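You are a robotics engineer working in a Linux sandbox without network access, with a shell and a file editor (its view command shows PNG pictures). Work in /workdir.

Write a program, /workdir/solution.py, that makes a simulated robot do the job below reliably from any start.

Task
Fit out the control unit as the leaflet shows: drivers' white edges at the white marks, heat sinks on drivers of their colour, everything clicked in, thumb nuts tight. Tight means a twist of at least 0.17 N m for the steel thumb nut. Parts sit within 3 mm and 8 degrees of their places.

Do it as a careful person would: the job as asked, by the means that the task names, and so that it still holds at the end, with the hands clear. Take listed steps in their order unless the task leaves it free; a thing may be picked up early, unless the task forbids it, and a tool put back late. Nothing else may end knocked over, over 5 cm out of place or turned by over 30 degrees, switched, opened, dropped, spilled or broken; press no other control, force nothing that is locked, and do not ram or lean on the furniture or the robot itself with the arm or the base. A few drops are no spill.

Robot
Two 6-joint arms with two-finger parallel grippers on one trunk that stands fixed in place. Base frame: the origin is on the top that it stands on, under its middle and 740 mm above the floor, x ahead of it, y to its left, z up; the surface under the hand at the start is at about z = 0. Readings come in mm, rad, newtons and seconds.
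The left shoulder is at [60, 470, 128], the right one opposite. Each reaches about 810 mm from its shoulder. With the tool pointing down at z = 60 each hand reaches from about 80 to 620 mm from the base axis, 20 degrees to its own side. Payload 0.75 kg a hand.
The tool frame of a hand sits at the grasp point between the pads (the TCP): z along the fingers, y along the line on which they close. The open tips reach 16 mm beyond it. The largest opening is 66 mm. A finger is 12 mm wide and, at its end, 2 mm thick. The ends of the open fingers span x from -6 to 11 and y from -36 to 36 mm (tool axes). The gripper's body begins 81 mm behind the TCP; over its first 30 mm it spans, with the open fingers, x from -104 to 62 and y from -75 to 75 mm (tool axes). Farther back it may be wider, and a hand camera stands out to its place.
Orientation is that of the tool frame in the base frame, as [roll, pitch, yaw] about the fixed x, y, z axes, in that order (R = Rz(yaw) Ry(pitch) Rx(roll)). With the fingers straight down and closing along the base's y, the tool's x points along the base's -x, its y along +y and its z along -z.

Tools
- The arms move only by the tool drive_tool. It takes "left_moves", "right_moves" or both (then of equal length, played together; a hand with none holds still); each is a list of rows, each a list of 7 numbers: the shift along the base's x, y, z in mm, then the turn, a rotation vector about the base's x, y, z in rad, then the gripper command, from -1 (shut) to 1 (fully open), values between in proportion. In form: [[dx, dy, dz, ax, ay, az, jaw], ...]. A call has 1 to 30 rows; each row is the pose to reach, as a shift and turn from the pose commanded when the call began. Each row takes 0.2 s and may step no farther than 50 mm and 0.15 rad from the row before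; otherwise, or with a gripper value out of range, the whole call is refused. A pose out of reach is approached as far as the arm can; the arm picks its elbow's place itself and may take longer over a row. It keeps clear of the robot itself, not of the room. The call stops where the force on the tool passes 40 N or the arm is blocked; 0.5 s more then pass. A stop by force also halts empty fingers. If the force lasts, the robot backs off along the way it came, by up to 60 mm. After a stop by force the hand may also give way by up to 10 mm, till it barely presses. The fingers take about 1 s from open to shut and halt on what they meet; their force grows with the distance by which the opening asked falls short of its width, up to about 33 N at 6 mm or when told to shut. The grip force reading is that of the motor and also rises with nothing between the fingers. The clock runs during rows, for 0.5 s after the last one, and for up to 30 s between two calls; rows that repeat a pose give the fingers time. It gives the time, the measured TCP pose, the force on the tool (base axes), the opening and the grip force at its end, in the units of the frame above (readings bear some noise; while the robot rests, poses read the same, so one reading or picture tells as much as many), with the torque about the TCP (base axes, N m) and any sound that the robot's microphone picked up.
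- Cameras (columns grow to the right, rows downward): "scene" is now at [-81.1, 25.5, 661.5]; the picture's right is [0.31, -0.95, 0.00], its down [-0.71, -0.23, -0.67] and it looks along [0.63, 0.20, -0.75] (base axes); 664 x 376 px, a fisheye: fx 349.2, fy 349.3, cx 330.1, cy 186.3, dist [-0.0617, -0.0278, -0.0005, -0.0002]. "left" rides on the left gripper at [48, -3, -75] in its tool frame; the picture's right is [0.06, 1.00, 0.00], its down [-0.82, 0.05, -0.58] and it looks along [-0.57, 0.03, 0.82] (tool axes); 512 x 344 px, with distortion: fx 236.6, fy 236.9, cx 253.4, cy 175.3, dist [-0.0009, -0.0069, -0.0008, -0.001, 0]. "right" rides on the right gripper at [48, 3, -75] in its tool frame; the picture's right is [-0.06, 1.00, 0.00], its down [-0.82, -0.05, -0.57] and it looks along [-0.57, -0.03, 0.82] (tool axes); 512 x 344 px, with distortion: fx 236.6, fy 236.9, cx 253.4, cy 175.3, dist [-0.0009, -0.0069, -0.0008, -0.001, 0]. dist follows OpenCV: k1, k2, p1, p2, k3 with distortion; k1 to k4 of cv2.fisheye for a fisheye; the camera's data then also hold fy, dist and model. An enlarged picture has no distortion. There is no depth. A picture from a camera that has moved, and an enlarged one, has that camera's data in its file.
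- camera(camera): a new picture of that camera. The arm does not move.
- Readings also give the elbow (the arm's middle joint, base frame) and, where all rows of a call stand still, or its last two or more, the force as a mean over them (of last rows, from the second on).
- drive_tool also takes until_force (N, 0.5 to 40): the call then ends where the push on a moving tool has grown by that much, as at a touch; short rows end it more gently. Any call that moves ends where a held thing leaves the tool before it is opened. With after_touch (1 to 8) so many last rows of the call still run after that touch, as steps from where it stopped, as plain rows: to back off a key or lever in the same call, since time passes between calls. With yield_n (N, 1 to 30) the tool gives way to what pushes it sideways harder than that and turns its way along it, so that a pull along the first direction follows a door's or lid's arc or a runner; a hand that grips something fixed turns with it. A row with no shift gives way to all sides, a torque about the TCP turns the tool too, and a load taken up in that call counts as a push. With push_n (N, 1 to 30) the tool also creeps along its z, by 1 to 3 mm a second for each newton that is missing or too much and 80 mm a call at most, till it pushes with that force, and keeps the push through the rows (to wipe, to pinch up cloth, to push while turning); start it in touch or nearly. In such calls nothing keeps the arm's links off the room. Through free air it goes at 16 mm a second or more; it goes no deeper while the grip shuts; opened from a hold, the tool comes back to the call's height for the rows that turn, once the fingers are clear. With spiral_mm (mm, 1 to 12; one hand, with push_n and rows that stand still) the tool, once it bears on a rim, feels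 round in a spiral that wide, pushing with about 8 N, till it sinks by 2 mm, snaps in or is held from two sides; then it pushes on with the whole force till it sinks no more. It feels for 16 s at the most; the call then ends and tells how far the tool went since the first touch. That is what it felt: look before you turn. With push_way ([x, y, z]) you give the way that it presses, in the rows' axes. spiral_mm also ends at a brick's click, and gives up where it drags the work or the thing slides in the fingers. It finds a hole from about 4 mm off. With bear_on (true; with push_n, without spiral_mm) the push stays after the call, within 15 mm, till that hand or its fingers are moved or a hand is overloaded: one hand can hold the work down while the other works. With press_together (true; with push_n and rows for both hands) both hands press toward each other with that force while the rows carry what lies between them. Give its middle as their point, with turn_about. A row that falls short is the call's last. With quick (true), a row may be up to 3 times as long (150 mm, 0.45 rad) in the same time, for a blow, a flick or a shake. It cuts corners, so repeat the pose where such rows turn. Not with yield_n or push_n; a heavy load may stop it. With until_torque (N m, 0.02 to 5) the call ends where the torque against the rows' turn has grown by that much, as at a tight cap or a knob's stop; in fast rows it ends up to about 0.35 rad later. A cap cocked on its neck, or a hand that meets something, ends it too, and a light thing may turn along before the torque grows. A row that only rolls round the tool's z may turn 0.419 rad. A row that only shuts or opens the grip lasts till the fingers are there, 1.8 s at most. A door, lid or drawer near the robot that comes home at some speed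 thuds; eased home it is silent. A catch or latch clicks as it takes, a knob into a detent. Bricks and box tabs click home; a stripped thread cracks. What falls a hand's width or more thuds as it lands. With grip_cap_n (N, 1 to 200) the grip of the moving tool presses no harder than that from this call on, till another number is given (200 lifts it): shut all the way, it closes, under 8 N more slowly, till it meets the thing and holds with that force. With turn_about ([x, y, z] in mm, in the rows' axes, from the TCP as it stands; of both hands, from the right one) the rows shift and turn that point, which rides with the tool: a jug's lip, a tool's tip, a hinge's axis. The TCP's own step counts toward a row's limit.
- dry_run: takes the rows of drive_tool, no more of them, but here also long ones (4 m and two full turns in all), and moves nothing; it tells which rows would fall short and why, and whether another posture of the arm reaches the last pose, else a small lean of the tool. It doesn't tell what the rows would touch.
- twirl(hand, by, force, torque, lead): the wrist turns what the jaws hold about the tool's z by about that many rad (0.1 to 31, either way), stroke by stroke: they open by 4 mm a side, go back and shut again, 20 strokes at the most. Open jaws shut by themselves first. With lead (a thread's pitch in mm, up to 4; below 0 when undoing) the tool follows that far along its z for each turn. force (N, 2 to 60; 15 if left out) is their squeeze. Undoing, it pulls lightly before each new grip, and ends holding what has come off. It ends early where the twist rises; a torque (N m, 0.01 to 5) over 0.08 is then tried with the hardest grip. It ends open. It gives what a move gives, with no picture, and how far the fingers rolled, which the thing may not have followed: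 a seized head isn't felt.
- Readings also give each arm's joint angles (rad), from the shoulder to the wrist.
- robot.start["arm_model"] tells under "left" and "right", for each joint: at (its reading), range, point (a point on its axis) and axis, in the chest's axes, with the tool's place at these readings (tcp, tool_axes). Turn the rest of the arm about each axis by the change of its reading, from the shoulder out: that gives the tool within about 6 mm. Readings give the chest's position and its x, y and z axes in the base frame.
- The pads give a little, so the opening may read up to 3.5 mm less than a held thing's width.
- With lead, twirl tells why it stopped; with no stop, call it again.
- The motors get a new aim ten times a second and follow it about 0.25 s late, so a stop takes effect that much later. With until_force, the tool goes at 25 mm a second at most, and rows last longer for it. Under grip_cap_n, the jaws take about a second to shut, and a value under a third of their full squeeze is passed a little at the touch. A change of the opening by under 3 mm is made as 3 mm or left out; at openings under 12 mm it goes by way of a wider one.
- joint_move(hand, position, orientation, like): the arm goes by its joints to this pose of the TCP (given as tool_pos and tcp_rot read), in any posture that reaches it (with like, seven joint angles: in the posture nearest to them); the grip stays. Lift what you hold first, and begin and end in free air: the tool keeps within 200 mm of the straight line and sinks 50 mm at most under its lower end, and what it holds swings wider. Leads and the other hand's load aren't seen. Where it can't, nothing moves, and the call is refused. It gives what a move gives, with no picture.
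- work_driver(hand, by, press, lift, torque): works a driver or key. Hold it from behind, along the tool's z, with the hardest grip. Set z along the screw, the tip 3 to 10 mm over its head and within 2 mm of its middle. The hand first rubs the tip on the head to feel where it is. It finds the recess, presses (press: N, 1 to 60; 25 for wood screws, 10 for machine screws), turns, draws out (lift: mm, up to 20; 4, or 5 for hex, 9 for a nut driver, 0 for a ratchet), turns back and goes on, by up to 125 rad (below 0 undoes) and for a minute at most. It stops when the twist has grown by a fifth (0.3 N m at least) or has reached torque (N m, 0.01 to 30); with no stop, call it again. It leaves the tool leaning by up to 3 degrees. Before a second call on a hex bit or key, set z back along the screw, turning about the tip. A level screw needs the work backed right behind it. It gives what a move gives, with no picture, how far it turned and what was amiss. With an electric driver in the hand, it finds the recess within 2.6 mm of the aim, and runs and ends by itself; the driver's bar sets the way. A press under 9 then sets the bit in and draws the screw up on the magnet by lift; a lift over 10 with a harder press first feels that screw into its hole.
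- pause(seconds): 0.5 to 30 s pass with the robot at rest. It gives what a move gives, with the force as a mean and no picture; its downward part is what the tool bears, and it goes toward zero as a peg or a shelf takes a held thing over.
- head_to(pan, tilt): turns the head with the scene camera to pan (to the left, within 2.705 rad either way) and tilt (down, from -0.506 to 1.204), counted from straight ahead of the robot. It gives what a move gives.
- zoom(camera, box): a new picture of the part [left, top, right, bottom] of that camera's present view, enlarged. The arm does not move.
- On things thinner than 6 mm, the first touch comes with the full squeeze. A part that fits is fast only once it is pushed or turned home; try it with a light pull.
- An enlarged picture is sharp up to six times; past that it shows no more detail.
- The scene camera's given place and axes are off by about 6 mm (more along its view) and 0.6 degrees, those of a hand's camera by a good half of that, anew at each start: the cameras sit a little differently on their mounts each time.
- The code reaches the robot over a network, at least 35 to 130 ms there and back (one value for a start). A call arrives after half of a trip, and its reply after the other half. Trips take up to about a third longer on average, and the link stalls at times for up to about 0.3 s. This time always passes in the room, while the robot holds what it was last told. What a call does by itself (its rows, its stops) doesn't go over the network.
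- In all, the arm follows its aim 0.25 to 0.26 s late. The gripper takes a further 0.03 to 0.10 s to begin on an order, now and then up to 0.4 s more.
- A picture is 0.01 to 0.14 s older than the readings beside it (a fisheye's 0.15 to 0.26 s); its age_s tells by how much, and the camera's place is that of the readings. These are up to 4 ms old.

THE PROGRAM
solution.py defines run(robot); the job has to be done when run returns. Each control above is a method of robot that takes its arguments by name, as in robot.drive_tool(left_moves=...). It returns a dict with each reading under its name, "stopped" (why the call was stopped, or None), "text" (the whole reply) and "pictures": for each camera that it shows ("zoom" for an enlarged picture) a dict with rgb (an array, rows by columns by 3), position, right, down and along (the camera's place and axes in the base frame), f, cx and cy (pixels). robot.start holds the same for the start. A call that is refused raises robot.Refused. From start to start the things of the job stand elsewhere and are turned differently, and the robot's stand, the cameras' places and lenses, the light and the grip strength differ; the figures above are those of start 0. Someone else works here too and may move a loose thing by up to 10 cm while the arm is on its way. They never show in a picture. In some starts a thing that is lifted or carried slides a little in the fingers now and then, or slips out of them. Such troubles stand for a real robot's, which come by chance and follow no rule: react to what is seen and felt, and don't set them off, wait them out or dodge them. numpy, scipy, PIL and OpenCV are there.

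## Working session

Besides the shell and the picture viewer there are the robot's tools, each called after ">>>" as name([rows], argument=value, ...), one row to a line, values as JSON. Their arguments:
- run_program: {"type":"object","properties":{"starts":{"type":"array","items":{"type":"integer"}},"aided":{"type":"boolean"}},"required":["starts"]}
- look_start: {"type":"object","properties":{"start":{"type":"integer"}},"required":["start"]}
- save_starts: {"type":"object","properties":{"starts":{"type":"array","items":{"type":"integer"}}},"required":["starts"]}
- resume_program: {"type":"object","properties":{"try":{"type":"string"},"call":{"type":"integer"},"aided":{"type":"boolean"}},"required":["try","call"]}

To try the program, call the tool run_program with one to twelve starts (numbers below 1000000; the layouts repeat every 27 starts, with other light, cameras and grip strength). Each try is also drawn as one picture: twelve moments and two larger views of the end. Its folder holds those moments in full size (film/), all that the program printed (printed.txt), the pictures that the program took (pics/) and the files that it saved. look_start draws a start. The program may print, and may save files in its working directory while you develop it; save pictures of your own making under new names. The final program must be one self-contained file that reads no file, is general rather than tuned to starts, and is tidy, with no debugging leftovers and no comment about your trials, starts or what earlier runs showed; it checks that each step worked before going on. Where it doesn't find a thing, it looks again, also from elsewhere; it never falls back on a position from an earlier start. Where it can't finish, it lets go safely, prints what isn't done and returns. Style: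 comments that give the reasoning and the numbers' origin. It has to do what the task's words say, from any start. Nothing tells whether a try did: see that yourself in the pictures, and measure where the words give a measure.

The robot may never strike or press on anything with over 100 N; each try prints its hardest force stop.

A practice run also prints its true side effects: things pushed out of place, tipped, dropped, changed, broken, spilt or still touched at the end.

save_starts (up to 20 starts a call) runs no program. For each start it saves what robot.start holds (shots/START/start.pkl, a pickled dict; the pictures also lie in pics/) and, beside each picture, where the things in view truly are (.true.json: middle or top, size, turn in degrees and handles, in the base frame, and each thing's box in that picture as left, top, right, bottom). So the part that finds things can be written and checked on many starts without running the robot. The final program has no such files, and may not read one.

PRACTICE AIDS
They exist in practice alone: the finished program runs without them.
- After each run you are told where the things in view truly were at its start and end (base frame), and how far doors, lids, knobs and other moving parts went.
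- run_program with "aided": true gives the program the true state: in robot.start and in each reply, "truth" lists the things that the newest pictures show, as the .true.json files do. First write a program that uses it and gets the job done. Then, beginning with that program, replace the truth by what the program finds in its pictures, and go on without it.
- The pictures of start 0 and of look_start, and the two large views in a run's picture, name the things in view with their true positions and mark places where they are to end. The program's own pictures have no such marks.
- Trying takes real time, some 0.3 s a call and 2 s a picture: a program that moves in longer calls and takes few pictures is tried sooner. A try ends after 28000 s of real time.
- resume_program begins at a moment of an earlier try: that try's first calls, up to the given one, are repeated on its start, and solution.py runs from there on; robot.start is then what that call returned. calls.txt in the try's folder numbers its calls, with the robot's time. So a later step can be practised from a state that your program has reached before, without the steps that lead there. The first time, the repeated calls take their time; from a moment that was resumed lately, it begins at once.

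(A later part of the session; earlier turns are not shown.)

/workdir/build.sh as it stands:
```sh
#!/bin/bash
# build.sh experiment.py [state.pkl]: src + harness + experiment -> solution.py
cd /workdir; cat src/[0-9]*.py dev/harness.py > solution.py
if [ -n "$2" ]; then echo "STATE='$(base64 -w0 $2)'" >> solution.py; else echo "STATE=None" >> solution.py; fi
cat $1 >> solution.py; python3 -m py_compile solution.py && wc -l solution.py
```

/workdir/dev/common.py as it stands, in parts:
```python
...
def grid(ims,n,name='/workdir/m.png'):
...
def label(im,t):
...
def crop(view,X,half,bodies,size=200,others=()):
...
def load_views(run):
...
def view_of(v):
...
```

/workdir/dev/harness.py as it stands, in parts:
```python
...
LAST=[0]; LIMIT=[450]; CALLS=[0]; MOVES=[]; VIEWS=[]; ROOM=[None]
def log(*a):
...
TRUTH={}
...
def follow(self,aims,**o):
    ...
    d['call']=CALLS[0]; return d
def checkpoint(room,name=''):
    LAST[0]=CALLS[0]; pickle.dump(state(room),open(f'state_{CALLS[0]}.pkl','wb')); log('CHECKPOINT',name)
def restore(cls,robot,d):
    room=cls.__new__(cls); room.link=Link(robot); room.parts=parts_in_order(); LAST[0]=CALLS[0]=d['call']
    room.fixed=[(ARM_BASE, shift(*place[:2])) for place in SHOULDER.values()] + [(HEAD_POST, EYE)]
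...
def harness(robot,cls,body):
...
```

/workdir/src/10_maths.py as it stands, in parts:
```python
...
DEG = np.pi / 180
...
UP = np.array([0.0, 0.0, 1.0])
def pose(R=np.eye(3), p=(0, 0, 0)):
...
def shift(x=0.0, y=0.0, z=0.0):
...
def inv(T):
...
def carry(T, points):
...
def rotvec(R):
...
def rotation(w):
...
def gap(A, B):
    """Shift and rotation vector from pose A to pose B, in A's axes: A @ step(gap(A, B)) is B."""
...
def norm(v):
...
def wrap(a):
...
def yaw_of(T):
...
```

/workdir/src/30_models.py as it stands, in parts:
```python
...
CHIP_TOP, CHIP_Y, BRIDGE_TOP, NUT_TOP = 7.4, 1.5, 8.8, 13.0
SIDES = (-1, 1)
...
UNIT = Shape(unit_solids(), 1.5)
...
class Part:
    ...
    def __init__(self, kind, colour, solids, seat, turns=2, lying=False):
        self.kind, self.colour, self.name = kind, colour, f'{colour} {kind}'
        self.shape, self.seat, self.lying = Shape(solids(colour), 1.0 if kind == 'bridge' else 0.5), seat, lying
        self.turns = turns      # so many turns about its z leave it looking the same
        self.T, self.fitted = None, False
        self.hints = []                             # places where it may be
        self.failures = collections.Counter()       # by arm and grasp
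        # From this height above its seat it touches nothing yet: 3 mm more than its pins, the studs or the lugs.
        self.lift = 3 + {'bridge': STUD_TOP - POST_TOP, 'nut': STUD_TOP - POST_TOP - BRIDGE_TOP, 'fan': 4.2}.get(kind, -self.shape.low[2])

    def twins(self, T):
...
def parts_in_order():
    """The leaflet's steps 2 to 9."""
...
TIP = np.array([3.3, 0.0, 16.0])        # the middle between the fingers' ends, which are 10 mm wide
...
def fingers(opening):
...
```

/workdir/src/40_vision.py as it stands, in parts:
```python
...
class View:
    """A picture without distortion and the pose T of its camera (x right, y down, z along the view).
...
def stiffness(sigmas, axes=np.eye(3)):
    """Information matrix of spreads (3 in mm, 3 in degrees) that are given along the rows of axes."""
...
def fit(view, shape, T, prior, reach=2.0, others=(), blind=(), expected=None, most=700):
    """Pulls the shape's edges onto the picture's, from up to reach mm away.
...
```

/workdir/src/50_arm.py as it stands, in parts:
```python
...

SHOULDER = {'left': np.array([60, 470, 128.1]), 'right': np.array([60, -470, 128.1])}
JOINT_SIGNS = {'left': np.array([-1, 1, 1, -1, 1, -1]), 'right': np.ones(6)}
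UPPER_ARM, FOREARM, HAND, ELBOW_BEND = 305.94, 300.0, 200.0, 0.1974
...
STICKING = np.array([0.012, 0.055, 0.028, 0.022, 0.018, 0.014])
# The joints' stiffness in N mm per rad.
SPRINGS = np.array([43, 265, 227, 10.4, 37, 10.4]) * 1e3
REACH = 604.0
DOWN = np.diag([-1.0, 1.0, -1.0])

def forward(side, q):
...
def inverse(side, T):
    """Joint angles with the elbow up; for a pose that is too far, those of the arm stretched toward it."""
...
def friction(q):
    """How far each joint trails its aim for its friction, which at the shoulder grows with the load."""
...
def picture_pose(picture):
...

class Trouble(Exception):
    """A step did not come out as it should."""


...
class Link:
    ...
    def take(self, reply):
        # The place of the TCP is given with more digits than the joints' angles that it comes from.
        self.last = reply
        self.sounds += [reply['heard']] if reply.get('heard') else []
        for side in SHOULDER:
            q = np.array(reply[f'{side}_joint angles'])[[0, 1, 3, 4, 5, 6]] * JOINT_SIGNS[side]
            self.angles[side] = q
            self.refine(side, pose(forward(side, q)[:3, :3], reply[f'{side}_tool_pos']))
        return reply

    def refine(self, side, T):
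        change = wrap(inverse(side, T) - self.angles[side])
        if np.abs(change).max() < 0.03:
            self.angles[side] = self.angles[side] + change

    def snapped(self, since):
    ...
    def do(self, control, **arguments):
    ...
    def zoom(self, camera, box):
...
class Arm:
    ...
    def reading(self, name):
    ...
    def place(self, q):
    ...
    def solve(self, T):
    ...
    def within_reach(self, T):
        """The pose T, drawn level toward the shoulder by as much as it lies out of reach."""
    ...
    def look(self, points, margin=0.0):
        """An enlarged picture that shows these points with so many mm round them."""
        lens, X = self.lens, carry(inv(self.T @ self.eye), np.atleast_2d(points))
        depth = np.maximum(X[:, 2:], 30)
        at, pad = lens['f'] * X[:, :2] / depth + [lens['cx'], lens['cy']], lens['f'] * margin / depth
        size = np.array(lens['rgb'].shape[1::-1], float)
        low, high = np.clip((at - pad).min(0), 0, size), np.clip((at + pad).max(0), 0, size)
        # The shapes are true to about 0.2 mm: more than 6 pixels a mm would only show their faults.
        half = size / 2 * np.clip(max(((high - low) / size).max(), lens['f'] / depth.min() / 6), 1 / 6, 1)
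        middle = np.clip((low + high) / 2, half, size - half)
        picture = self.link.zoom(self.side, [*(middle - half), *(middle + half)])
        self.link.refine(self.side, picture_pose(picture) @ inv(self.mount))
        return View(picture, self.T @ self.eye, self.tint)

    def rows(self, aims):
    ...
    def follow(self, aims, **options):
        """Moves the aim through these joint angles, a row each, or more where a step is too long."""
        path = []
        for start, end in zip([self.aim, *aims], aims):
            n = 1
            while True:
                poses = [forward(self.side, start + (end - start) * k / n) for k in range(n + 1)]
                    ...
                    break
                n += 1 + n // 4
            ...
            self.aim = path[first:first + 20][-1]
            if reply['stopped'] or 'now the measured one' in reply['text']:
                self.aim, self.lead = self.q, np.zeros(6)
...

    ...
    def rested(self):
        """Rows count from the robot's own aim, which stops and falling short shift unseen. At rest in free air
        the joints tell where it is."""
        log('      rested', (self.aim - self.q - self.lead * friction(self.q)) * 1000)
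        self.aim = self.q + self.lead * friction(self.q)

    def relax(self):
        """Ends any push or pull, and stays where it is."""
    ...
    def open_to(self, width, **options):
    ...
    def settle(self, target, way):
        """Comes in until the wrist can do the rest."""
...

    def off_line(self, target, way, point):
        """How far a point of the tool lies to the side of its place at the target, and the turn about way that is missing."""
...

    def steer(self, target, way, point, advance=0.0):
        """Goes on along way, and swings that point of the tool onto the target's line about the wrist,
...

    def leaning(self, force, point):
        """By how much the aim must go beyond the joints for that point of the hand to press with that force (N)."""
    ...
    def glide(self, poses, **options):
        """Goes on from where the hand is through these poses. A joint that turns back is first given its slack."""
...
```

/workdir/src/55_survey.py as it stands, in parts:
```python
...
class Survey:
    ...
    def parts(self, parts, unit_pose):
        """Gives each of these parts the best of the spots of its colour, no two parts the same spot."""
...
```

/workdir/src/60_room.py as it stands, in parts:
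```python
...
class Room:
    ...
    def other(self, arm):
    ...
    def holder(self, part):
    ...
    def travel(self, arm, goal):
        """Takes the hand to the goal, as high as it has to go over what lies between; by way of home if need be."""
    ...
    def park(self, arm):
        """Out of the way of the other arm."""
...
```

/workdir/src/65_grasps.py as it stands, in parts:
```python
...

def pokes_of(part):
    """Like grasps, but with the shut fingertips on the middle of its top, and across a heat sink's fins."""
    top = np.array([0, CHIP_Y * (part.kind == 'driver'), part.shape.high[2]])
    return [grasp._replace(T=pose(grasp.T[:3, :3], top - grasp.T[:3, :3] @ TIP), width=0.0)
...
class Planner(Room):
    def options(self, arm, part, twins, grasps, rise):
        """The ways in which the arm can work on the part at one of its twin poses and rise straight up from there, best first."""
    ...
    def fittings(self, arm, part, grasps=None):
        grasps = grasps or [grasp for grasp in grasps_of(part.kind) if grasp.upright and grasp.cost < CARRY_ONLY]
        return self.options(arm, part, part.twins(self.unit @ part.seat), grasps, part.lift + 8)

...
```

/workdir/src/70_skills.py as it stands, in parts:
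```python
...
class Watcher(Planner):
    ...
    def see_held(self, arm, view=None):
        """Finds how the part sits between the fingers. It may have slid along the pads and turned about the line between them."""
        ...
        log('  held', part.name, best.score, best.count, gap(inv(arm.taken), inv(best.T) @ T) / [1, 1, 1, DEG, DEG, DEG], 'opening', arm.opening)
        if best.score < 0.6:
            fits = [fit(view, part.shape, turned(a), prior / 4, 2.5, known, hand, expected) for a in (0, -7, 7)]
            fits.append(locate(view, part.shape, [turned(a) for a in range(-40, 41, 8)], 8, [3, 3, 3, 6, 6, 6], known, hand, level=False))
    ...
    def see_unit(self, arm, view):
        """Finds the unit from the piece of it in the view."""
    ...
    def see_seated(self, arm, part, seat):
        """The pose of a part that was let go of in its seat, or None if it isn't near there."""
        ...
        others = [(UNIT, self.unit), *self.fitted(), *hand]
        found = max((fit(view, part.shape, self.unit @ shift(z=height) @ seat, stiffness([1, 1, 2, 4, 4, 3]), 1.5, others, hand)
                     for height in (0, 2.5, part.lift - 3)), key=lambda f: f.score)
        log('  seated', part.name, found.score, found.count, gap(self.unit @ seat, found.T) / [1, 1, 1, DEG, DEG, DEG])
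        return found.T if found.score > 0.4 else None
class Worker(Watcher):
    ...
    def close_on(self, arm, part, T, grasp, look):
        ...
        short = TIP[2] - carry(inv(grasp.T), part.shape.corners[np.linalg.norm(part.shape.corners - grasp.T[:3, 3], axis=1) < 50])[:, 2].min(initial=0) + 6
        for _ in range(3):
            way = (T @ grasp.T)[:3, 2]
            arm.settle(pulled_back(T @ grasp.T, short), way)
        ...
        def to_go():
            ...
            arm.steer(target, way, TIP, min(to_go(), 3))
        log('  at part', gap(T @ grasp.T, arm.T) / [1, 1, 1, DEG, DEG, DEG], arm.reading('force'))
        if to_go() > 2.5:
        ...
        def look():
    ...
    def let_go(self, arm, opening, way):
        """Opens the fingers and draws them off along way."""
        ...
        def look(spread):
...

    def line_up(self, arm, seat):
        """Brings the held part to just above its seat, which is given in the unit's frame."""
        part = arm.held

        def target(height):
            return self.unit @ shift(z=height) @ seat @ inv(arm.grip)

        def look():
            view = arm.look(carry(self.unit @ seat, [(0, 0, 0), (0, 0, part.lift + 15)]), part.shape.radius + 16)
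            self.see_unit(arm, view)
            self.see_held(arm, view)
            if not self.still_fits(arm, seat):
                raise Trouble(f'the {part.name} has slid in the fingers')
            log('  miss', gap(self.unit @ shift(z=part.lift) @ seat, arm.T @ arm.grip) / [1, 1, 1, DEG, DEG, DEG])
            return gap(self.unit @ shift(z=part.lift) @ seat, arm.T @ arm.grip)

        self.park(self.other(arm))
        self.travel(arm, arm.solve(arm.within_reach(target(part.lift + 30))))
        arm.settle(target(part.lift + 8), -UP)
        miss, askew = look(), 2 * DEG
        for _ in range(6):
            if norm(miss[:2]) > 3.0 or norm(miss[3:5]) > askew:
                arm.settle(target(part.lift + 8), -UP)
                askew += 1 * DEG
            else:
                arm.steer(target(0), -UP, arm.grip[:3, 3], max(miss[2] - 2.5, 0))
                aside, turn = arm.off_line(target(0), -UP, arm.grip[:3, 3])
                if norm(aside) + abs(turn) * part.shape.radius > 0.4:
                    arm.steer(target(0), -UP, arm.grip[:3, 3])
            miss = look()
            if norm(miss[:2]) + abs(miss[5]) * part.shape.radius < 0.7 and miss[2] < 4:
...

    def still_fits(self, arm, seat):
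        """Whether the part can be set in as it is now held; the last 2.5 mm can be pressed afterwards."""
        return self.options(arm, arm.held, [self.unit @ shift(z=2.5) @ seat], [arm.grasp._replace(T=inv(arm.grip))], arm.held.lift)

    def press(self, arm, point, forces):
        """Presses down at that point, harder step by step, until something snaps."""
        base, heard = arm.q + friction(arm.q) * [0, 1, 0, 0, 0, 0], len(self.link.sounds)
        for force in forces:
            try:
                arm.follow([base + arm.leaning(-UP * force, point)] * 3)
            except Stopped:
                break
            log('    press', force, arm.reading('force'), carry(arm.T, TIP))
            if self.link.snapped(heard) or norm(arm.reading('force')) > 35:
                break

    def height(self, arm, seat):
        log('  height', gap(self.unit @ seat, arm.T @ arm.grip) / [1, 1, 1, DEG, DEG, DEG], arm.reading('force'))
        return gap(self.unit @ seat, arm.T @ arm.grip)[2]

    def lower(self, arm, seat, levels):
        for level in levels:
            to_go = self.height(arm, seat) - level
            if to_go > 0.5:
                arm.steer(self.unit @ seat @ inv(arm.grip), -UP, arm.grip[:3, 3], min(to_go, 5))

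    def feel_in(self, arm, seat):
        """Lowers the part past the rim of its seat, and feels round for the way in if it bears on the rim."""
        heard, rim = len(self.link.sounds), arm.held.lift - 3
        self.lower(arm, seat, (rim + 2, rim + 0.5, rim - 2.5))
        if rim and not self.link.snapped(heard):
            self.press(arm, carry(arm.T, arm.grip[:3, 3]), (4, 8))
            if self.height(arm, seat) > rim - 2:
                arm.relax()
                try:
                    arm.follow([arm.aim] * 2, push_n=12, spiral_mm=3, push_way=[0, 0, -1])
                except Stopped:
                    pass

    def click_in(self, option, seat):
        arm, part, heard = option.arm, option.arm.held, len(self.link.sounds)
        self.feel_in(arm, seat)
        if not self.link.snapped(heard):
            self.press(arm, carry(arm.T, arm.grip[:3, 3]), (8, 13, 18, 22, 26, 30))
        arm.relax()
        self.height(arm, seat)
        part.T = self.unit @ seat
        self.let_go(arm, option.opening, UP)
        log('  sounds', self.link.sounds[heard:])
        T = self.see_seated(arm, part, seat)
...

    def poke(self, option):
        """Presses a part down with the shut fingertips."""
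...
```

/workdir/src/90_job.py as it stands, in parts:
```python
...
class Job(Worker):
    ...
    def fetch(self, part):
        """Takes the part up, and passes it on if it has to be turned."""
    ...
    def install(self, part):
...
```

```bash
cd /workdir; python3 - <<'E'
import re
p='src/50_arm.py'; s=open(p).read()
s=s.replace('''REACH = 604.0
''','''# Swung to and fro by these angles, a wrist joint ends within 2 mrad of its aim; else it moves in jumps of 5 to 12.
SHAKE = np.array([18, -14, 11, -9, 7, -5, 3, 0, 0]) / 1000
SHOULDER_JOINT, WRIST_JOINTS = np.eye(6)[1], np.arange(6) > 2
REACH = 604.0
''')
s=s.replace('''        # The place of the TCP is given with more digits than the joints' angles that it comes from.
        self.last = reply
        self.sounds += [reply['heard']] if reply.get('heard') else []
        for side in SHOULDER:
            q = np.array(reply[f'{side}_joint angles'])[[0, 1, 3, 4, 5, 6]] * JOINT_SIGNS[side]
            self.angles[side] = q
            self.refine(side, pose(forward(side, q)[:3, :3], reply[f'{side}_tool_pos']))
        return reply

    def refine(self, side, T):
        change = wrap(inverse(side, T) - self.angles[side])
        if np.abs(change).max() < 0.03:
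            self.angles[side] = self.angles[side] + change
''','''        self.last = reply
        self.sounds += [reply['heard']] if reply.get('heard') else []
        for side in SHOULDER:
            q = np.array(reply[f'{side}_joint angles'])[[0, 1, 3, 4, 5, 6]] * JOINT_SIGNS[side]
            # The place of the TCP is read more finely than the joints' angles that it comes from.
            change = wrap(inverse(side, pose(forward(side, q)[:3, :3], reply[f'{side}_tool_pos'])) - q)
            self.angles[side] = q + change * (np.abs(change).max() < 0.03)
        return reply
''')
s=s.replace('''        picture = self.link.zoom(self.side, [*(middle - half), *(middle + half)])
        self.link.refine(self.side, picture_pose(picture) @ inv(self.mount))
        return View(picture, self.T @ self.eye, self.tint)
''','''        return View(self.link.zoom(self.side, [*(middle - half), *(middle + half)]), self.T @ self.eye, self.tint)
''')
s=s.replace("SHOULDER = {'left': np.array([60, 470, 128.1]), 'right': np.array([60, -470, 128.1])}","SHOULDER = {'left': np.array([59.7, 470, 128.1]), 'right': np.array([59.7, -470, 128.1])}")
s=s.replace('''        the joints tell where it is."""
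        log('      rested', (self.aim - self.q - self.lead * friction(self.q)) * 1000)
        self.aim = self.q + self.lead * friction(self.q)
''','''        the joints tell where it is, but for where they happen to stick."""
        error = self.aim - self.q - self.lead * friction(self.q)
        log('      rested', error * 1000)
        self.aim = self.aim - error + np.clip(0.6 * error, -0.3 * STICKING, 0.3 * STICKING)
''')
a=s.index('    def off_line('); b=s.index('    def leaning(')
s=s[:a]+'''    def steer(self, target, way, point, advance):
        """Goes on along way by so many mm, and onto the target's line."""
        start = swung(self.T, target, way, point)
        self.glide([shift(*way * d) @ start for d in np.linspace(0, advance, int(advance / 4) + 2)[1:]])

    def trim(self, target, way, point, reach, fine=0.35, drop=0.0):
        """Swings a point of the tool onto the target's line, till no wrist joint puts it off by more than fine mm,
        nor what reaches so far out from the tool's axis. With drop, this is to hold after a dip by that much."""
        level = carry(self.T, point)[2] - drop
        for _ in range(5):
            q = self.dipped(self.q, point, level if drop else None)
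            change = wrap(self.solve(swung(self.place(q), target, way, point)) - q)
            wrong = np.abs(change) * [0, 0, 0, HAND * np.sin(q[4]), HAND, reach] > fine
            log('    trim', change[3:] * 1000)
            if not wrong.any():
                break
            aim = np.where(wrong, self.q + change, self.aim)
            self.follow([aim + wrong * angle for angle in SHAKE])
            self.aim, self.lead = aim + 0.6 * wrong * (self.q - aim), self.lead * ~wrong

    def dipped(self, q, point, level):
        """The joint angles q with the shoulder turned till that point of the tool is at that level."""
        for _ in range(3 if level is not None else 0):
            here, on = (carry(self.place(q + SHOULDER_JOINT * angle), point)[2] for angle in (0, 1e-3))
            q = q + SHOULDER_JOINT * 1e-3 * (level - here) / (on - here)
        return q

    def dip(self, point, drop, force):
        """Lowers a point of the tool by drop mm, and on till it bears with that force or a few mm more.
        Only the shoulder turns: the other joints stay stuck, so the way is a known arc without their jumps."""
        at = carry(self.T, point)
        aim = self.dipped(self.q, point, at[2] - drop) + SHOULDER_JOINT * (friction(self.q) + self.leaning(-UP * force, at))
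        start = np.where(SHOULDER_JOINT, self.aim, self.q)
        self.follow([*np.linspace(start, aim, int(drop / 3) + 3)[1:], aim])
        self.lead = SHOULDER_JOINT

'''+s[b:]
s=s.replace('''class Trouble(Exception):''','''def swung(T, target, way, point):
    """The tool's pose T, turned about way like the target and swung about the wrist till that point of it lies on the
    line that runs along way through its place at the target. A millimetre leans it by just a quarter of a degree."""
    wrist, turn = carry(T, (0, 0, -HAND)), rotvec(target @ inv(T)) @ way
    lever = carry(T, point) - wrist
    miss = carry(target, point) - carry(T, point) - turn * np.cross(way, lever)
    return shift(*wrist) @ pose(rotation(turn * way + np.cross(way, miss) / (lever @ way))) @ shift(*-wrist) @ T


class Trouble(Exception):''')
s=s.replace('''            if reply['stopped'] or 'now the measured one' in reply['text']:''','''            if reply['stopped'] or 'now the measured one' in reply['text'] or 'push_n' in options:''')
open(p,'w').write(s)

p='src/70_skills.py'; s=open(p).read()
a=s.index("        for _ in range(3):\n            miss, turn = arm.off_line"); b=s.index("        log('  at part'")
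s=s[:a]+'''        arm.trim(target, way, TIP, 15, 0.7)
        for spare in (3.0, 0.3):
            arm.steer(target, way, TIP, max(to_go() - spare, 0))
        if to_go() > 1.2:
            arm.steer(target, way, TIP, min(to_go(), 3))
        arm.trim(target, way, TIP, 15, 1.3)
'''+s[b:]
a=s.index("    def line_up("); b=s.index("    def still_fits(")
s=s[:a]+'''    def line_up(self, arm, seat):
        """Brings the held part to where a dip takes it into the mouth of its seat, which is given in the unit's frame."""
        part, mouth = arm.held, max(arm.held.rim - 1, 0)

        def target(height):
            return self.unit @ shift(z=height) @ seat @ inv(arm.grip)

        def miss():
            q = arm.dipped(arm.q, arm.grip[:3, 3], carry(self.unit @ seat, (0, 0, mouth))[2])
            log('  miss', gap(self.unit @ shift(z=mouth) @ seat, arm.place(q) @ arm.grip) / [1, 1, 1, DEG, DEG, DEG], self.height(arm, seat) - part.rim)
            return gap(self.unit @ shift(z=mouth) @ seat, arm.place(q) @ arm.grip)

        self.park(self.other(arm))
        self.travel(arm, arm.solve(arm.within_reach(target(part.rim + 33))))
        for turn in range(5):
            off = miss()
            if not turn or norm(off[:2]) > 3.5 or norm(off[3:5]) > (1 + 0.5 * turn) * DEG or self.height(arm, seat) < part.rim + 2:
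                level = carry(self.unit @ seat, (0, 0, part.rim + 7))[2]
                arm.settle(arm.place(arm.dipped(arm.solve(target(mouth)), arm.grip[:3, 3], level)), -UP)
            arm.trim(target(mouth), -UP, arm.grip[:3, 3], part.shape.radius, 0.35 if turn else 1, self.height(arm, seat) - mouth)
            view = arm.look(carry(self.unit @ seat, [(0, 0, 0), (0, 0, part.rim + 20)]), part.shape.radius + 16)
            self.see_unit(arm, view)
            self.see_held(arm, view)
            if not self.still_fits(arm, seat):
                raise Trouble(f'the {part.name} has slid in the fingers')
            off = miss()
            if norm(off[:2]) + abs(off[5]) * part.shape.radius < 0.8 and norm(off[3:5]) < (1.5 + 0.5 * turn) * DEG:
                return

'''+s[b:]
s=s.replace("[arm.grasp._replace(T=inv(arm.grip))], arm.held.lift)","[arm.grasp._replace(T=inv(arm.grip))], arm.held.rim + 3)")
a=s.index("    def press("); b=s.index("    def poke(")
s=s[:a]+'''    def press(self, arm, point, forces):
        """Presses down with that point of the tool, harder step by step, until something snaps."""
        heard = len(self.link.sounds)
        for force in forces:
            try:
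                arm.follow([arm.q + SHOULDER_JOINT * friction(arm.q) + arm.leaning(-UP * force, carry(arm.T, point))] * 3)
            except Stopped:
                break
            log('    press', force, arm.reading('force'), carry(arm.T, TIP))
            if self.link.snapped(heard) or norm(arm.reading('force')) > 35:
                break

    def height(self, arm, seat):
        return gap(self.unit @ seat, arm.T @ arm.grip)[2]

    def feel_in(self, arm, seat):
        """Lowers the part past the rim of its seat, and feels round for the way in if it bears on the rim."""
        heard, rim, point = len(self.link.sounds), arm.held.rim, arm.grip[:3, 3]

        def outside():
            log('  height', gap(self.unit @ seat, arm.T @ arm.grip) / [1, 1, 1, DEG, DEG, DEG], arm.reading('force'))
            return rim and self.height(arm, seat) > rim - 2.2 and not self.link.snapped(heard)

        arm.dip(point, self.height(arm, seat) - rim, 4)
        if outside() or not rim:
            arm.dip(point, 0, 6)
        if outside():
            self.press(arm, point, (8,))
        if outside():
            arm.relax()
            try:
                log('SPIRAL', arm.follow([arm.aim] * 2, push_n=8, spiral_mm=3, push_way=[0, 0, -1])['text'][:300].split('left_tool')[0])
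            except Stopped:
                pass
            outside()

    def click_in(self, option, seat):
        arm, part, heard = option.arm, option.arm.held, len(self.link.sounds)
        self.feel_in(arm, seat)
        if not self.link.snapped(heard):
            self.press(arm, arm.grip[:3, 3], (8, 13, 18, 22, 26, 30))
        arm.relax()
        log('  height', gap(self.unit @ seat, arm.T @ arm.grip) / [1, 1, 1, DEG, DEG, DEG], arm.reading('force'))
        part.T = self.unit @ seat
        self.let_go(arm, option.opening, UP)
        log('  sounds', self.link.sounds[heard:])
        self.finish(arm, part, seat, heard)

    def finish(self, arm, part, seat, heard):
        """Checks a part that was let go of in its seat, and presses it home if it has not clicked."""
        for turn in range(4):
            T = self.see_seated(arm, part, seat)
            part.T = self.unit @ seat if T is None else T
            if self.link.snapped(heard):
                return
            off = gap(self.unit @ seat, part.T)
            if turn == 3 or norm(off[:2]) > 2.5 or off[2] > max(part.rim - 1, 3.5):
                break
            # A part that has wedged askew comes free when its higher end is pressed.
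            end = np.clip(off[3] / (3 * DEG), -1, 1) * (part.shape.high[1] - 5)
            pokes = [o for a in self.arms for o in self.options(a, part, [self.unit @ seat], pokes_of(part, end), 12)]
            if not pokes:
                break
            arm = self.poke(min(pokes, key=lambda o: o.cost + 5 * (o.arm is not arm)), off[2])
        raise Trouble(f'the {part.name} has not clicked in')

'''+s[b:]
a=s.index("    def poke("); b=s.index("        part.T = self.unit @ seat\n        self.let_go(arm, option.opening, UP)\n        T = self.see_seated")
s=s[:a]+'''    def poke(self, option, height):
        """Presses down, with the shut fingertips, a part that stands so much too high."""
        arm, target = option.arm, shift(z=height) @ option.T @ option.grasp.T

        def drop():
            return (carry(arm.T, TIP) - carry(target, TIP))[2]

        self.park(self.other(arm))
        self.travel(arm, arm.solve(arm.within_reach(shift(z=30) @ target)))
        arm.open_to(0)
        arm.settle(shift(z=8) @ target, -UP)
        arm.trim(target, -UP, TIP, 5, 0.5, drop())
        arm.dip(TIP, drop(), 5)
        self.press(arm, TIP, (8, 14, 20, 26, 30))
        arm.relax()
        self.let_go(arm, 0, UP)
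        arm.open_to(36)
        return arm

    def set_on_studs(self, option, seat):
        arm, part = option.arm, option.arm.held
        self.feel_in(arm, seat)
        for _ in range(5):
            arm.steer(self.unit @ seat @ inv(arm.grip), -UP, arm.grip[:3, 3], np.clip(self.height(arm, seat) + 1, 0, 5))
            log('  height', gap(self.unit @ seat, arm.T @ arm.grip) / [1, 1, 1, DEG, DEG, DEG], arm.reading('force'))
        self.press(arm, arm.grip[:3, 3], (4, 8))
        arm.relax()
'''+s[b:]
s=s.replace("for height in (0, 2.5, part.lift - 3))","for height in (0, 2.5, part.rim))")
# sticky grip estimate
s=s.replace('''        if best.score < 0.6:
            fits = [''','''        before = fit(view, part.shape, T @ arm.grip, stiffness([0.03] * 6), 0.1, known, hand)
        log('   before', before.score)
        if arm.grip is not arm.taken and before.score > best.score - 0.03:
            best = before
        if best.score < 0.6:
            fits = [''')
open(p,'w').write(s)

p='src/30_models.py'; s=open(p).read()
s=s.replace('''        # From this height above its seat it touches nothing yet: 3 mm more than its pins, the studs or the lugs.
        self.lift = 3 + {''','''        # At this height above its seat it first meets something: with its pins, or on the studs or the lugs.
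        self.rim = {''')
open(p,'w').write(s)
p='src/65_grasps.py'; s=open(p).read()
s=s.replace("grasps, part.lift + 8)","grasps, part.rim + 11)")
s=s.replace('''def pokes_of(part):
    """Like grasps, but with the shut fingertips on the middle of its top, and across a heat sink's fins."""
    top = np.array([0, CHIP_Y * (part.kind == 'driver'), part.shape.high[2]])''','''def pokes_of(part, y):
    """Like grasps, but with the shut fingertips on its top, at that y, and across a heat sink's fins."""
    top = np.array([0, y, part.shape.high[2]])''')
open(p,'w').write(s)
E
grep -n "\.lift\|off_line\|\.lower(" src/* dev/x_*.py; sed -i 's/if k not in(.seat.,)/if k not in("seat","rim")/' dev/harness.py; grep -n 'p.__dict__.update' dev/harness.py
cat > dev/x_wedge.py <<'E'
def body(room):
    CALLS[0]=LAST[0]=638
    for a in room.arms: a.aim=a.q; a.jaw=a.opening/33-1; a.lead=np.zeros(6)
    part=room.parts[11]; arm=room.arms[0]; part.T=None
    room.finish(arm,part,part.seat,0)
def run(robot): harness(robot,Job,body)
E
./build.sh dev/x_wedge.py runs/025_start1/state_503.pkl; sed -n '636,641p' runs/026_start1/calls.txt | cut -c1-100
```

```text
dev/x_brg.py:18:    view = arm.look(carry(room.unit @ seat, [(0, 0, 0), (0, 0, part.lift + 15)]), part.shape.radius + 16)
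dev/x_nut.py:10:    room.lower(arm,seat,(11,9.5,7,5)); room.press(arm,carry(arm.T,arm.grip[:3,3]),(3,6)); room.height(arm,seat)
46:    for p,e in zip(room.parts,d['parts']): p.__dict__.update({k:v for k,v in e.items() if k not in("seat","rim")})
2086 solution.py
636 817.4 s drive_tool
637 819.0 s drive_tool
638 821.2 s drive_tool
639 821.2 s zoom
640 823.0 s drive_tool
641 824.3 s drive_tool
```

>>> resume_program(try="026_start1", call=638)

```text
start 1: the program ran to its end; ended at 849 s after 18 calls; force stops 1, the hardest at 41 N; side effects: none; picture: runs/030_start1/film.png
truly, at the start (base frame, mm): control unit middle [314.0, 46.0, 47.0], turned -174.0 degrees; fan bridge middle [384.0, 280.0, 7.0], turned -92.0 degrees; red motor driver middle [166.0, 261.0, 7.0], turned -22.0 degrees; green motor driver middle [180.0, 460.0, 7.0], turned 167.0 degrees; blue motor driver middle [147.0, 182.0, 7.0], turned -118.0 degrees; purple motor driver middle [97.0, 348.0, 7.0], turned 133.0 degrees; red heat sink middle [297.0, 353.0, 7.0], turned 80.0 degrees; green heat sink middle [240.0, 157.0, 7.0], turned -134.0 degrees; blue heat sink middle [221.0, 452.0, 7.0], turned 165.0 degrees; purple heat sink middle [308.0, 150.0, 7.0], turned -20.0 degrees; red blade fuse middle [366.0, -286.0, 3.0], turned 149.0 degrees; blue blade fuse middle [340.0, -93.0, 3.0], turned -143.0 degrees; yellow blade fuse middle [186.0, -63.0, 3.0], turned -167.0 degrees; relay middle [217.0, -302.0, 15.0], turned -95.0 degrees; green terminal block middle [127.0, -354.0, 6.0], turned -167.0 degrees; orange terminal block middle [152.0, -196.0, 6.0], turned 56.0 degrees
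truly, at the end (base frame, mm): control unit middle [314.0, 48.0, 47.0], turned -174.0 degrees; fan bridge middle [384.0, 280.0, 7.0], turned -92.0 degrees; red motor driver middle [370.0, 32.0, 52.0], turned -174.0 degrees; green motor driver middle [334.0, 28.0, 52.0], turned -175.0 degrees; blue motor driver middle [147.0, 182.0, 7.0], turned -118.0 degrees; purple motor driver middle [97.0, 348.0, 7.0], turned 133.0 degrees; red heat sink middle [370.0, 31.0, 65.0], turned -174.0 degrees; blue heat sink middle [221.0, 452.0, 7.0], turned 165.0 degrees; red blade fuse middle [380.0, 86.0, 56.0], turned 6.0 degrees; blue blade fuse middle [340.0, -93.0, 3.0], turned -143.0 degrees; yellow blade fuse middle [186.0, -63.0, 3.0], turned -167.0 degrees; relay middle [305.0, 78.0, 61.0], turned -174.0 degrees; green terminal block middle [275.0, 74.0, 57.0], turned 6.0 degrees; orange terminal block middle [152.0, -196.0, 6.0], turned 56.0 degrees; steel thumb nut middle [391.0, -172.0, 7.0], turned 92.0 degrees; steel thumb nut middle [438.0, -214.0, 7.0], turned -66.0 degrees
[639]   unit 0.63 562 [ 0.38  0.1  -0.36 -0.08 -0.05 -0.18] z -0.5
[639]   seated white relay 0.47 545 [-0.04 -0.53  1.97  4.5   0.03 -0.17]
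[639]   travel left 1 5 28.07
[642]       rested [-1.86 20.57  4.05  0.69 -2.48 -0.23]
[642]     settle [ 1.44 -0.74 10.93] [-1.09 -0.64  0.11]
[643]       rested [-1.47 14.31  0.12 -1.34  1.7  -1.83]
[643]     settle [ 1.4  -0.28  6.81] [-0.74 -0.55 -0.03]
[644]       rested [ 3.12  5.51  2.62 -4.31 -2.04  3.74]
[644]     settle [-0.18 -0.75  3.39] [-0.17 -0.39 -0.02]
[644]     trim [ 3.09 -2.59 -1.32]
[645]     trim [-13.75 -10.84  -2.06]
[646]     trim [ 1.04 -0.62 -0.38]
[648]     press 8 [-0.9, 0.1, 11.4] [303.09  65.94  79.1 ]
[649]     press 14 [2.6, -3.9, 20.2] [303.11  65.9   79.1 ]
[650]     press 20 [1.8, -2.8, 25.4] [303.22  65.89  79.11]
[651] HEARD snap
[651]     press 26 [6.4, -13.2, 27.4] [300.99  62.71  75.45]
[654]       rested [-0.13  2.91  7.37  2.26  1.71 -3.3 ]
[656]   unit 0.7 742 [-0.37  0.27  0.24  0.02  0.05  0.06] z -0.26
[656]   seated white relay 0.29 545 [ 0.6  -0.41  1.39  0.09  0.68 -0.14]
[656] END real 17.1 cpu 1.83 sim 849.4
```

```bash
cd /workdir; rm -f m.png; cat > dev/t17.py <<'E'
exec(open('/workdir/dev/common.py').read())
# seated overlay: run part calls...
run=sys.argv[1]; D=load_views(run); parts=parts_in_order(); p=parts[int(sys.argv[2])]; raw=[]; ov=[]
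for v in D['views']:
    if v['call'] in list(map(int,sys.argv[3:])):
        view=view_of(v); hand=[(fingers(round(v['opening']*2)/2),v['tool'])]; U=fit(view,UNIT,v['unit'],stiffness([3,3,.7,.2,.2,1]),2.5,hand+[(p.shape,v['unit']@p.seat)],hand).T
        X=carry(U@p.seat,p.shape.middle); view.rgb=255*(view.rgb/255)**.8
        f=fit(view,p.shape,U@p.seat,stiffness([1,1,2,4,4,3]),1.5,hand+[(UNIT,U)],hand); print(f.score,gap(U@p.seat,f.T)/[1,1,1,DEG,DEG,DEG])
        h=min(p.shape.radius*1.3,45)
        raw.append(label(crop(view,X,h,[],480),str(v['call']))); ov.append(crop(view,X,h,[(p.shape,U@p.seat)],480,hand+[(UNIT,U)]))
grid(raw+ov,2 if len(raw)==1 else len(raw))
E
python3 dev/t17.py runs/030_start1 11 656
```

```text
0.3296495975477419 [-0.99  -0.397  1.34  -0.015  4.588 -0.169]
```

View /workdir/m.png

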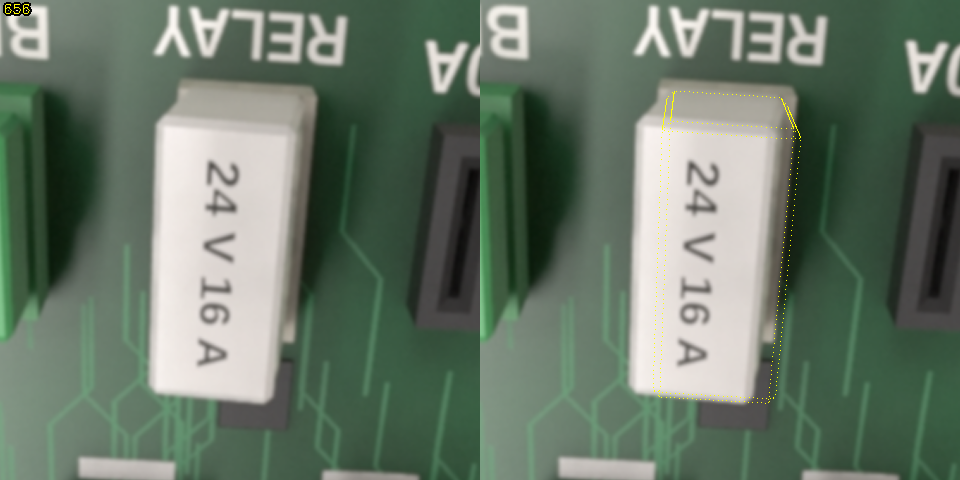

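```bash
cd /workdir; python3 - <<'E'
p='src/50_arm.py'; s=open(p).read()
s=s.replace("self.aim = self.aim - error + np.clip(0.6 * error, -0.3 * STICKING, 0.3 * STICKING)","self.aim = self.aim - error + np.clip(0.6 * error, -SCATTER, SCATTER)")
s=s.replace("# The joints' stiffness","# By so much the places scatter where it comes to rest on the same move.\nSCATTER = np.array([0.002, 0.005, 0.007, 0.003, 0.005, 0.003])\n# The joints' stiffness")
open(p,'w').write(s)
p='src/65_grasps.py'; s=open(p).read()
s=s.replace('''def pokes_of(part, y):
    """Like grasps, but with the shut fingertips on its top, at that y, and across a heat sink's fins."""
    top = np.array([0, y, part.shape.high[2]])''','''def pokes_of(part, lean):
    """Like grasps, but with the shut fingertips on its top, across a heat sink's fins. A part that has wedged
    askew comes free when its higher end is pressed; lean is its turn about its x and y."""
    uphill = np.clip(np.array([-lean[1], lean[0]]) / (4 * DEG), -1, 1)
    top = np.r_[uphill * np.maximum(part.shape.high[:2] - [4, 5], 0), part.shape.high[2]]''')
open(p,'w').write(s)
p='src/70_skills.py'; s=open(p).read()
a=s.index("        found = max((fit(view, part.shape, self.unit @ shift(z=height)"); b=s.index("        log('  seated'")
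s=s[:a]+'''        lean = min(5 * DEG, 3 / part.shape.radius)
        starts = [shift(z=height) for height in (0, 2.5, part.rim)] + [shift(z=1) @ pose(R(side * lean)) for R in (rx, ry) for side in SIDES]
        fits = [fit(view, part.shape, self.unit @ seat @ start, stiffness([1, 1, 1.5, 3, 3, 3]), 1.5, others, hand) for start in starts]
        # Seen from one side, other poses fit nearly as well as the true one; they have to fit clearly better than the seat.
        found = max(fits, key=lambda f: f.score + 0.08 * (f is fits[0]))
        log('   seated scores', np.array([f.score for f in fits]))
'''+s[b:]
a=s.index("    def finish("); b=s.index("    def poke(")
s=s[:a]+'''    def finish(self, arm, part, seat, heard):
        """Checks a part that was let go of in its seat, and presses it home if it has not clicked or is not level."""
        for turn in range(4):
            T, clicked = self.see_seated(arm, part, seat), self.link.snapped(heard)
            part.T = self.unit @ seat if T is None else T
            off = gap(self.unit @ seat, part.T)
            if clicked and T is not None and norm(off[:3]) < (2, 2.5, 3, 3)[turn] and norm(off[3:]) < (4.5, 6, 8, 8)[turn] * DEG:
                return
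            pokes = [o for a in self.arms for o in self.options(a, part, part.twins(self.unit @ seat)[:1], pokes_of(part, off[3:]), 12)]
            if turn == 3 or not pokes or norm(off[:2]) > 2.5 or off[2] > max(part.rim - 1, 3.5):
                break
            arm = self.poke(min(pokes, key=lambda o: o.cost + 5 * (o.arm is not arm)), off[2], 14 if clicked else 30)
        raise Trouble(f'the {part.name} has not clicked in')

'''+s[b:]
s=s.replace("part.twins(self.unit @ seat)[:1]","[self.unit @ seat]")
s=s.replace("def poke(self, option, height):","def poke(self, option, height, force):")
s=s.replace("self.press(arm, TIP, (8, 14, 20, 26, 30))","self.press(arm, TIP, range(8, force + 3, 6))")
open(p,'w').write(s)
p='dev/harness.py'; s=open(p).read()
s=s.replace("def checkpoint(room,name=''):\n","def checkpoint(room,name=''):\n    for t in TRUTH.values():\n        if name and name.split()[0] in t['name']+' white black orange'*(t['name'] in('relay','square fan','fan bridge')) and name.split()[-1] in t['name']: log('TRUE',t['name'],carry(inv(room.unit),t['centre']),'yaw',round(wrap(t['yaw']*DEG-yaw_of(room.unit))/DEG),'tilt',t['tilt'])\n")
open(p,'w').write(s)
E
cat > dev/x_nut.py <<'E'
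def body(room):
    for k in (11,14):
        if not room.parts[k].fitted:
            room.install(room.parts[k]); room.link.do('pause',seconds=.5); checkpoint(room,room.parts[k].name)
    part=room.parts[15]
    while not room.holder(part): room.fetch(part)
    arm=room.holder(part); option=room.fittings(arm,part,[arm.grasp])[0]; seat=inv(room.unit)@option.T
    room.line_up(arm,seat); room.seat=seat
    room.link.do('pause',seconds=.5); checkpoint(room,'nut above')
    def h(): log('  height', gap(room.unit @ seat, arm.T @ arm.grip) / [1, 1, 1, DEG, DEG, DEG], arm.reading('force'))
    arm.dip(arm.grip[:3,3],room.height(arm,seat)-part.rim,4); h(); arm.dip(arm.grip[:3,3],0,6); h()
    arm.relax(); h()
    room.link.do('pause',seconds=.5); checkpoint(room,'nut on')
    for _ in range(3):
        r=room.link.do('twirl',hand=arm.side,by=12.0,force=15,torque=0.25,lead=1.0); print([l for l in r['text'].split('\n') if not l.startswith(('left_','right_','chest','head'))],arm.q,arm.opening); h()
        if r['stopped']: break
def run(robot): harness(robot,Job,body)
E
./build.sh dev/x_nut.py
```

```text
2103 solution.py
```

>>> run_program(starts=[1], aided=true)

```text
start 1: the program ran to its end; ended at 905 s after 531 calls; force stops 0; side effects: none; picture: runs/031_start1/film.png
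truly, at the start (base frame, mm): control unit middle [314.0, 46.0, 47.0], turned -174.0 degrees; fan bridge middle [384.0, 280.0, 7.0], turned -92.0 degrees; red motor driver middle [166.0, 261.0, 7.0], turned -22.0 degrees; green motor driver middle [180.0, 460.0, 7.0], turned 167.0 degrees; blue motor driver middle [147.0, 182.0, 7.0], turned -118.0 degrees; purple motor driver middle [97.0, 348.0, 7.0], turned 133.0 degrees; red heat sink middle [297.0, 353.0, 7.0], turned 80.0 degrees; green heat sink middle [240.0, 157.0, 7.0], turned -134.0 degrees; blue heat sink middle [221.0, 452.0, 7.0], turned 165.0 degrees; purple heat sink middle [308.0, 150.0, 7.0], turned -20.0 degrees; red blade fuse middle [366.0, -286.0, 3.0], turned 149.0 degrees; blue blade fuse middle [340.0, -93.0, 3.0], turned -143.0 degrees; yellow blade fuse middle [186.0, -63.0, 3.0], turned -167.0 degrees; relay middle [217.0, -302.0, 15.0], turned -95.0 degrees; green terminal block middle [127.0, -354.0, 6.0], turned -167.0 degrees; orange terminal block middle [152.0, -196.0, 6.0], turned 56.0 degrees
truly, at the end (base frame, mm): control unit middle [314.0, 46.0, 47.0], turned -174.0 degrees; fan bridge middle [384.0, 280.0, 7.0], turned -92.0 degrees; red motor driver middle [166.0, 261.0, 7.0], turned -22.0 degrees; green motor driver middle [180.0, 460.0, 7.0], turned 167.0 degrees; blue motor driver middle [147.0, 182.0, 7.0], turned -118.0 degrees; purple motor driver middle [97.0, 348.0, 7.0], turned 133.0 degrees; red heat sink middle [297.0, 353.0, 7.0], turned 80.0 degrees; blue heat sink middle [221.0, 452.0, 7.0], turned 165.0 degrees; purple heat sink middle [308.0, 150.0, 7.0], turned -20.0 degrees; red blade fuse middle [366.0, -286.0, 3.0], turned 149.0 degrees; blue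 blade fuse middle [340.0, -93.0, 3.0], turned -143.0 degrees; yellow blade fuse middle [186.0, -63.0, 3.0], turned -167.0 degrees; relay middle [217.0, -302.0, 15.0], turned -95.0 degrees; green terminal block middle [127.0, -354.0, 6.0], turned -167.0 degrees; orange terminal block middle [152.0, -196.0, 6.0], turned 56.0 degrees; steel thumb nut middle [391.0, -172.0, 7.0], turned 92.0 degrees
ed [-3.77  1.07 -0.24] tilt 3.88
[520]   see white relay 300 0.0 0.25 [ 212.72 -328.46   17.33] moved [ -4.85 -26.3    9.33] tilt 21.83
[521]   travel right 1 8 30
[524]   rack 0.67 475 [-0.22 -0.8  -2.81 -0.    0.   -0.  ]
[524]   see white relay 24 0.28 0.01 [ 224.48 -215.48    8.29] moved [ -6.26 -72.78   0.29] tilt 6.23
[524]   see white relay 300 0.39 0.13 [ 226.63 -124.26   23.38] moved [-4.12 18.45 15.38] tilt 44.29
[524]   travel right 1 16 30
[526]   travel left 1 12 30
[529]   rack 0.84 642 [-2.52  2.89  3.15  0.    0.01 -0.  ]
[529]   see white relay 24 0.08 -0.03 [217.27 336.09   3.63] moved [-0.52 20.13 -4.37] tilt 2.63
[529]   see white relay 300 0.25 0.14 [214.21 319.72  14.6 ] moved [-3.58  3.76  6.6 ] tilt 1.86
[530]   travel left 1 7 30
Traceback (most recent call last):
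  File "solution.py", line 2083, in harness
    body(room)
    ~~~~^^^^^^
  File "solution.py", line 2090, in body
    room.install(room.parts[k]); room.link.do('pause',seconds=.5); checkpoint(room,room.parts[k].name)
    ~~~~~~~~~~~~^^^^^^^^^^^^^^^
  File "solution.py", line 2014, in install
    self.fetch(part)
    ~~~~~~~~~~^^^^^^
  File "solution.py", line 1955, in fetch
    self.search(part)
    ~~~~~~~~~~~^^^^^^
  File "solution.py", line 1625, in search
    if not any(self.inspect(part, place, spread) for place, spread in places):
           ~~~^^^^^^^^^^^^^^^^^^^^^^^^^^^^^^^^^^^^^^^^^^^^^^^^^^^^^^^^^^^^^^^
  File "solution.py", line 1625, in <genexpr>
    if not any(self.inspect(part, place, spread) for place, spread in places):
               ~~~~~~~~~~~~^^^^^^^^^^^^^^^^^^^^^
  File "solution.py", line 1611, in inspect
    self.travel(arm, q)
    ~~~~~~~~~~~^^^^^^^^
  File "solution.py", line 1279, in travel
    arm.follow(way)
    ~~~~~~~~~~^^^^^
  File "solution.py", line 2047, in follow
    r=_follow(self,aims,**o); MOVES.append((CALLS[0],self.side,self.aim.copy(),self.q.copy(),self.lead.copy(),self.reading('force'),self.offsets)); return r
  File "solution.py", line 933, in follow
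    reply = self.link.do('drive_tool', **self.rows(path[first:first + 20]), **options)
  File "solution.py", line 811, in do
    return self.take(getattr(self.robot, control)(**arguments))
                     ~~~~~~~~~~~~~~~~~~~~~~~~~~~~^^^^^^^^^^^^^
  File "solution.py", line 2038, in g
    if CALLS[0]-LAST[0]>LIMIT[0]: raise SystemError('dev limit')
                                  ^^^^^^^^^^^^^^^^^^^^^^^^^^^^^^
SystemError: dev limit

[531] END real 729.52 cpu 256.38 sim 902.1
```

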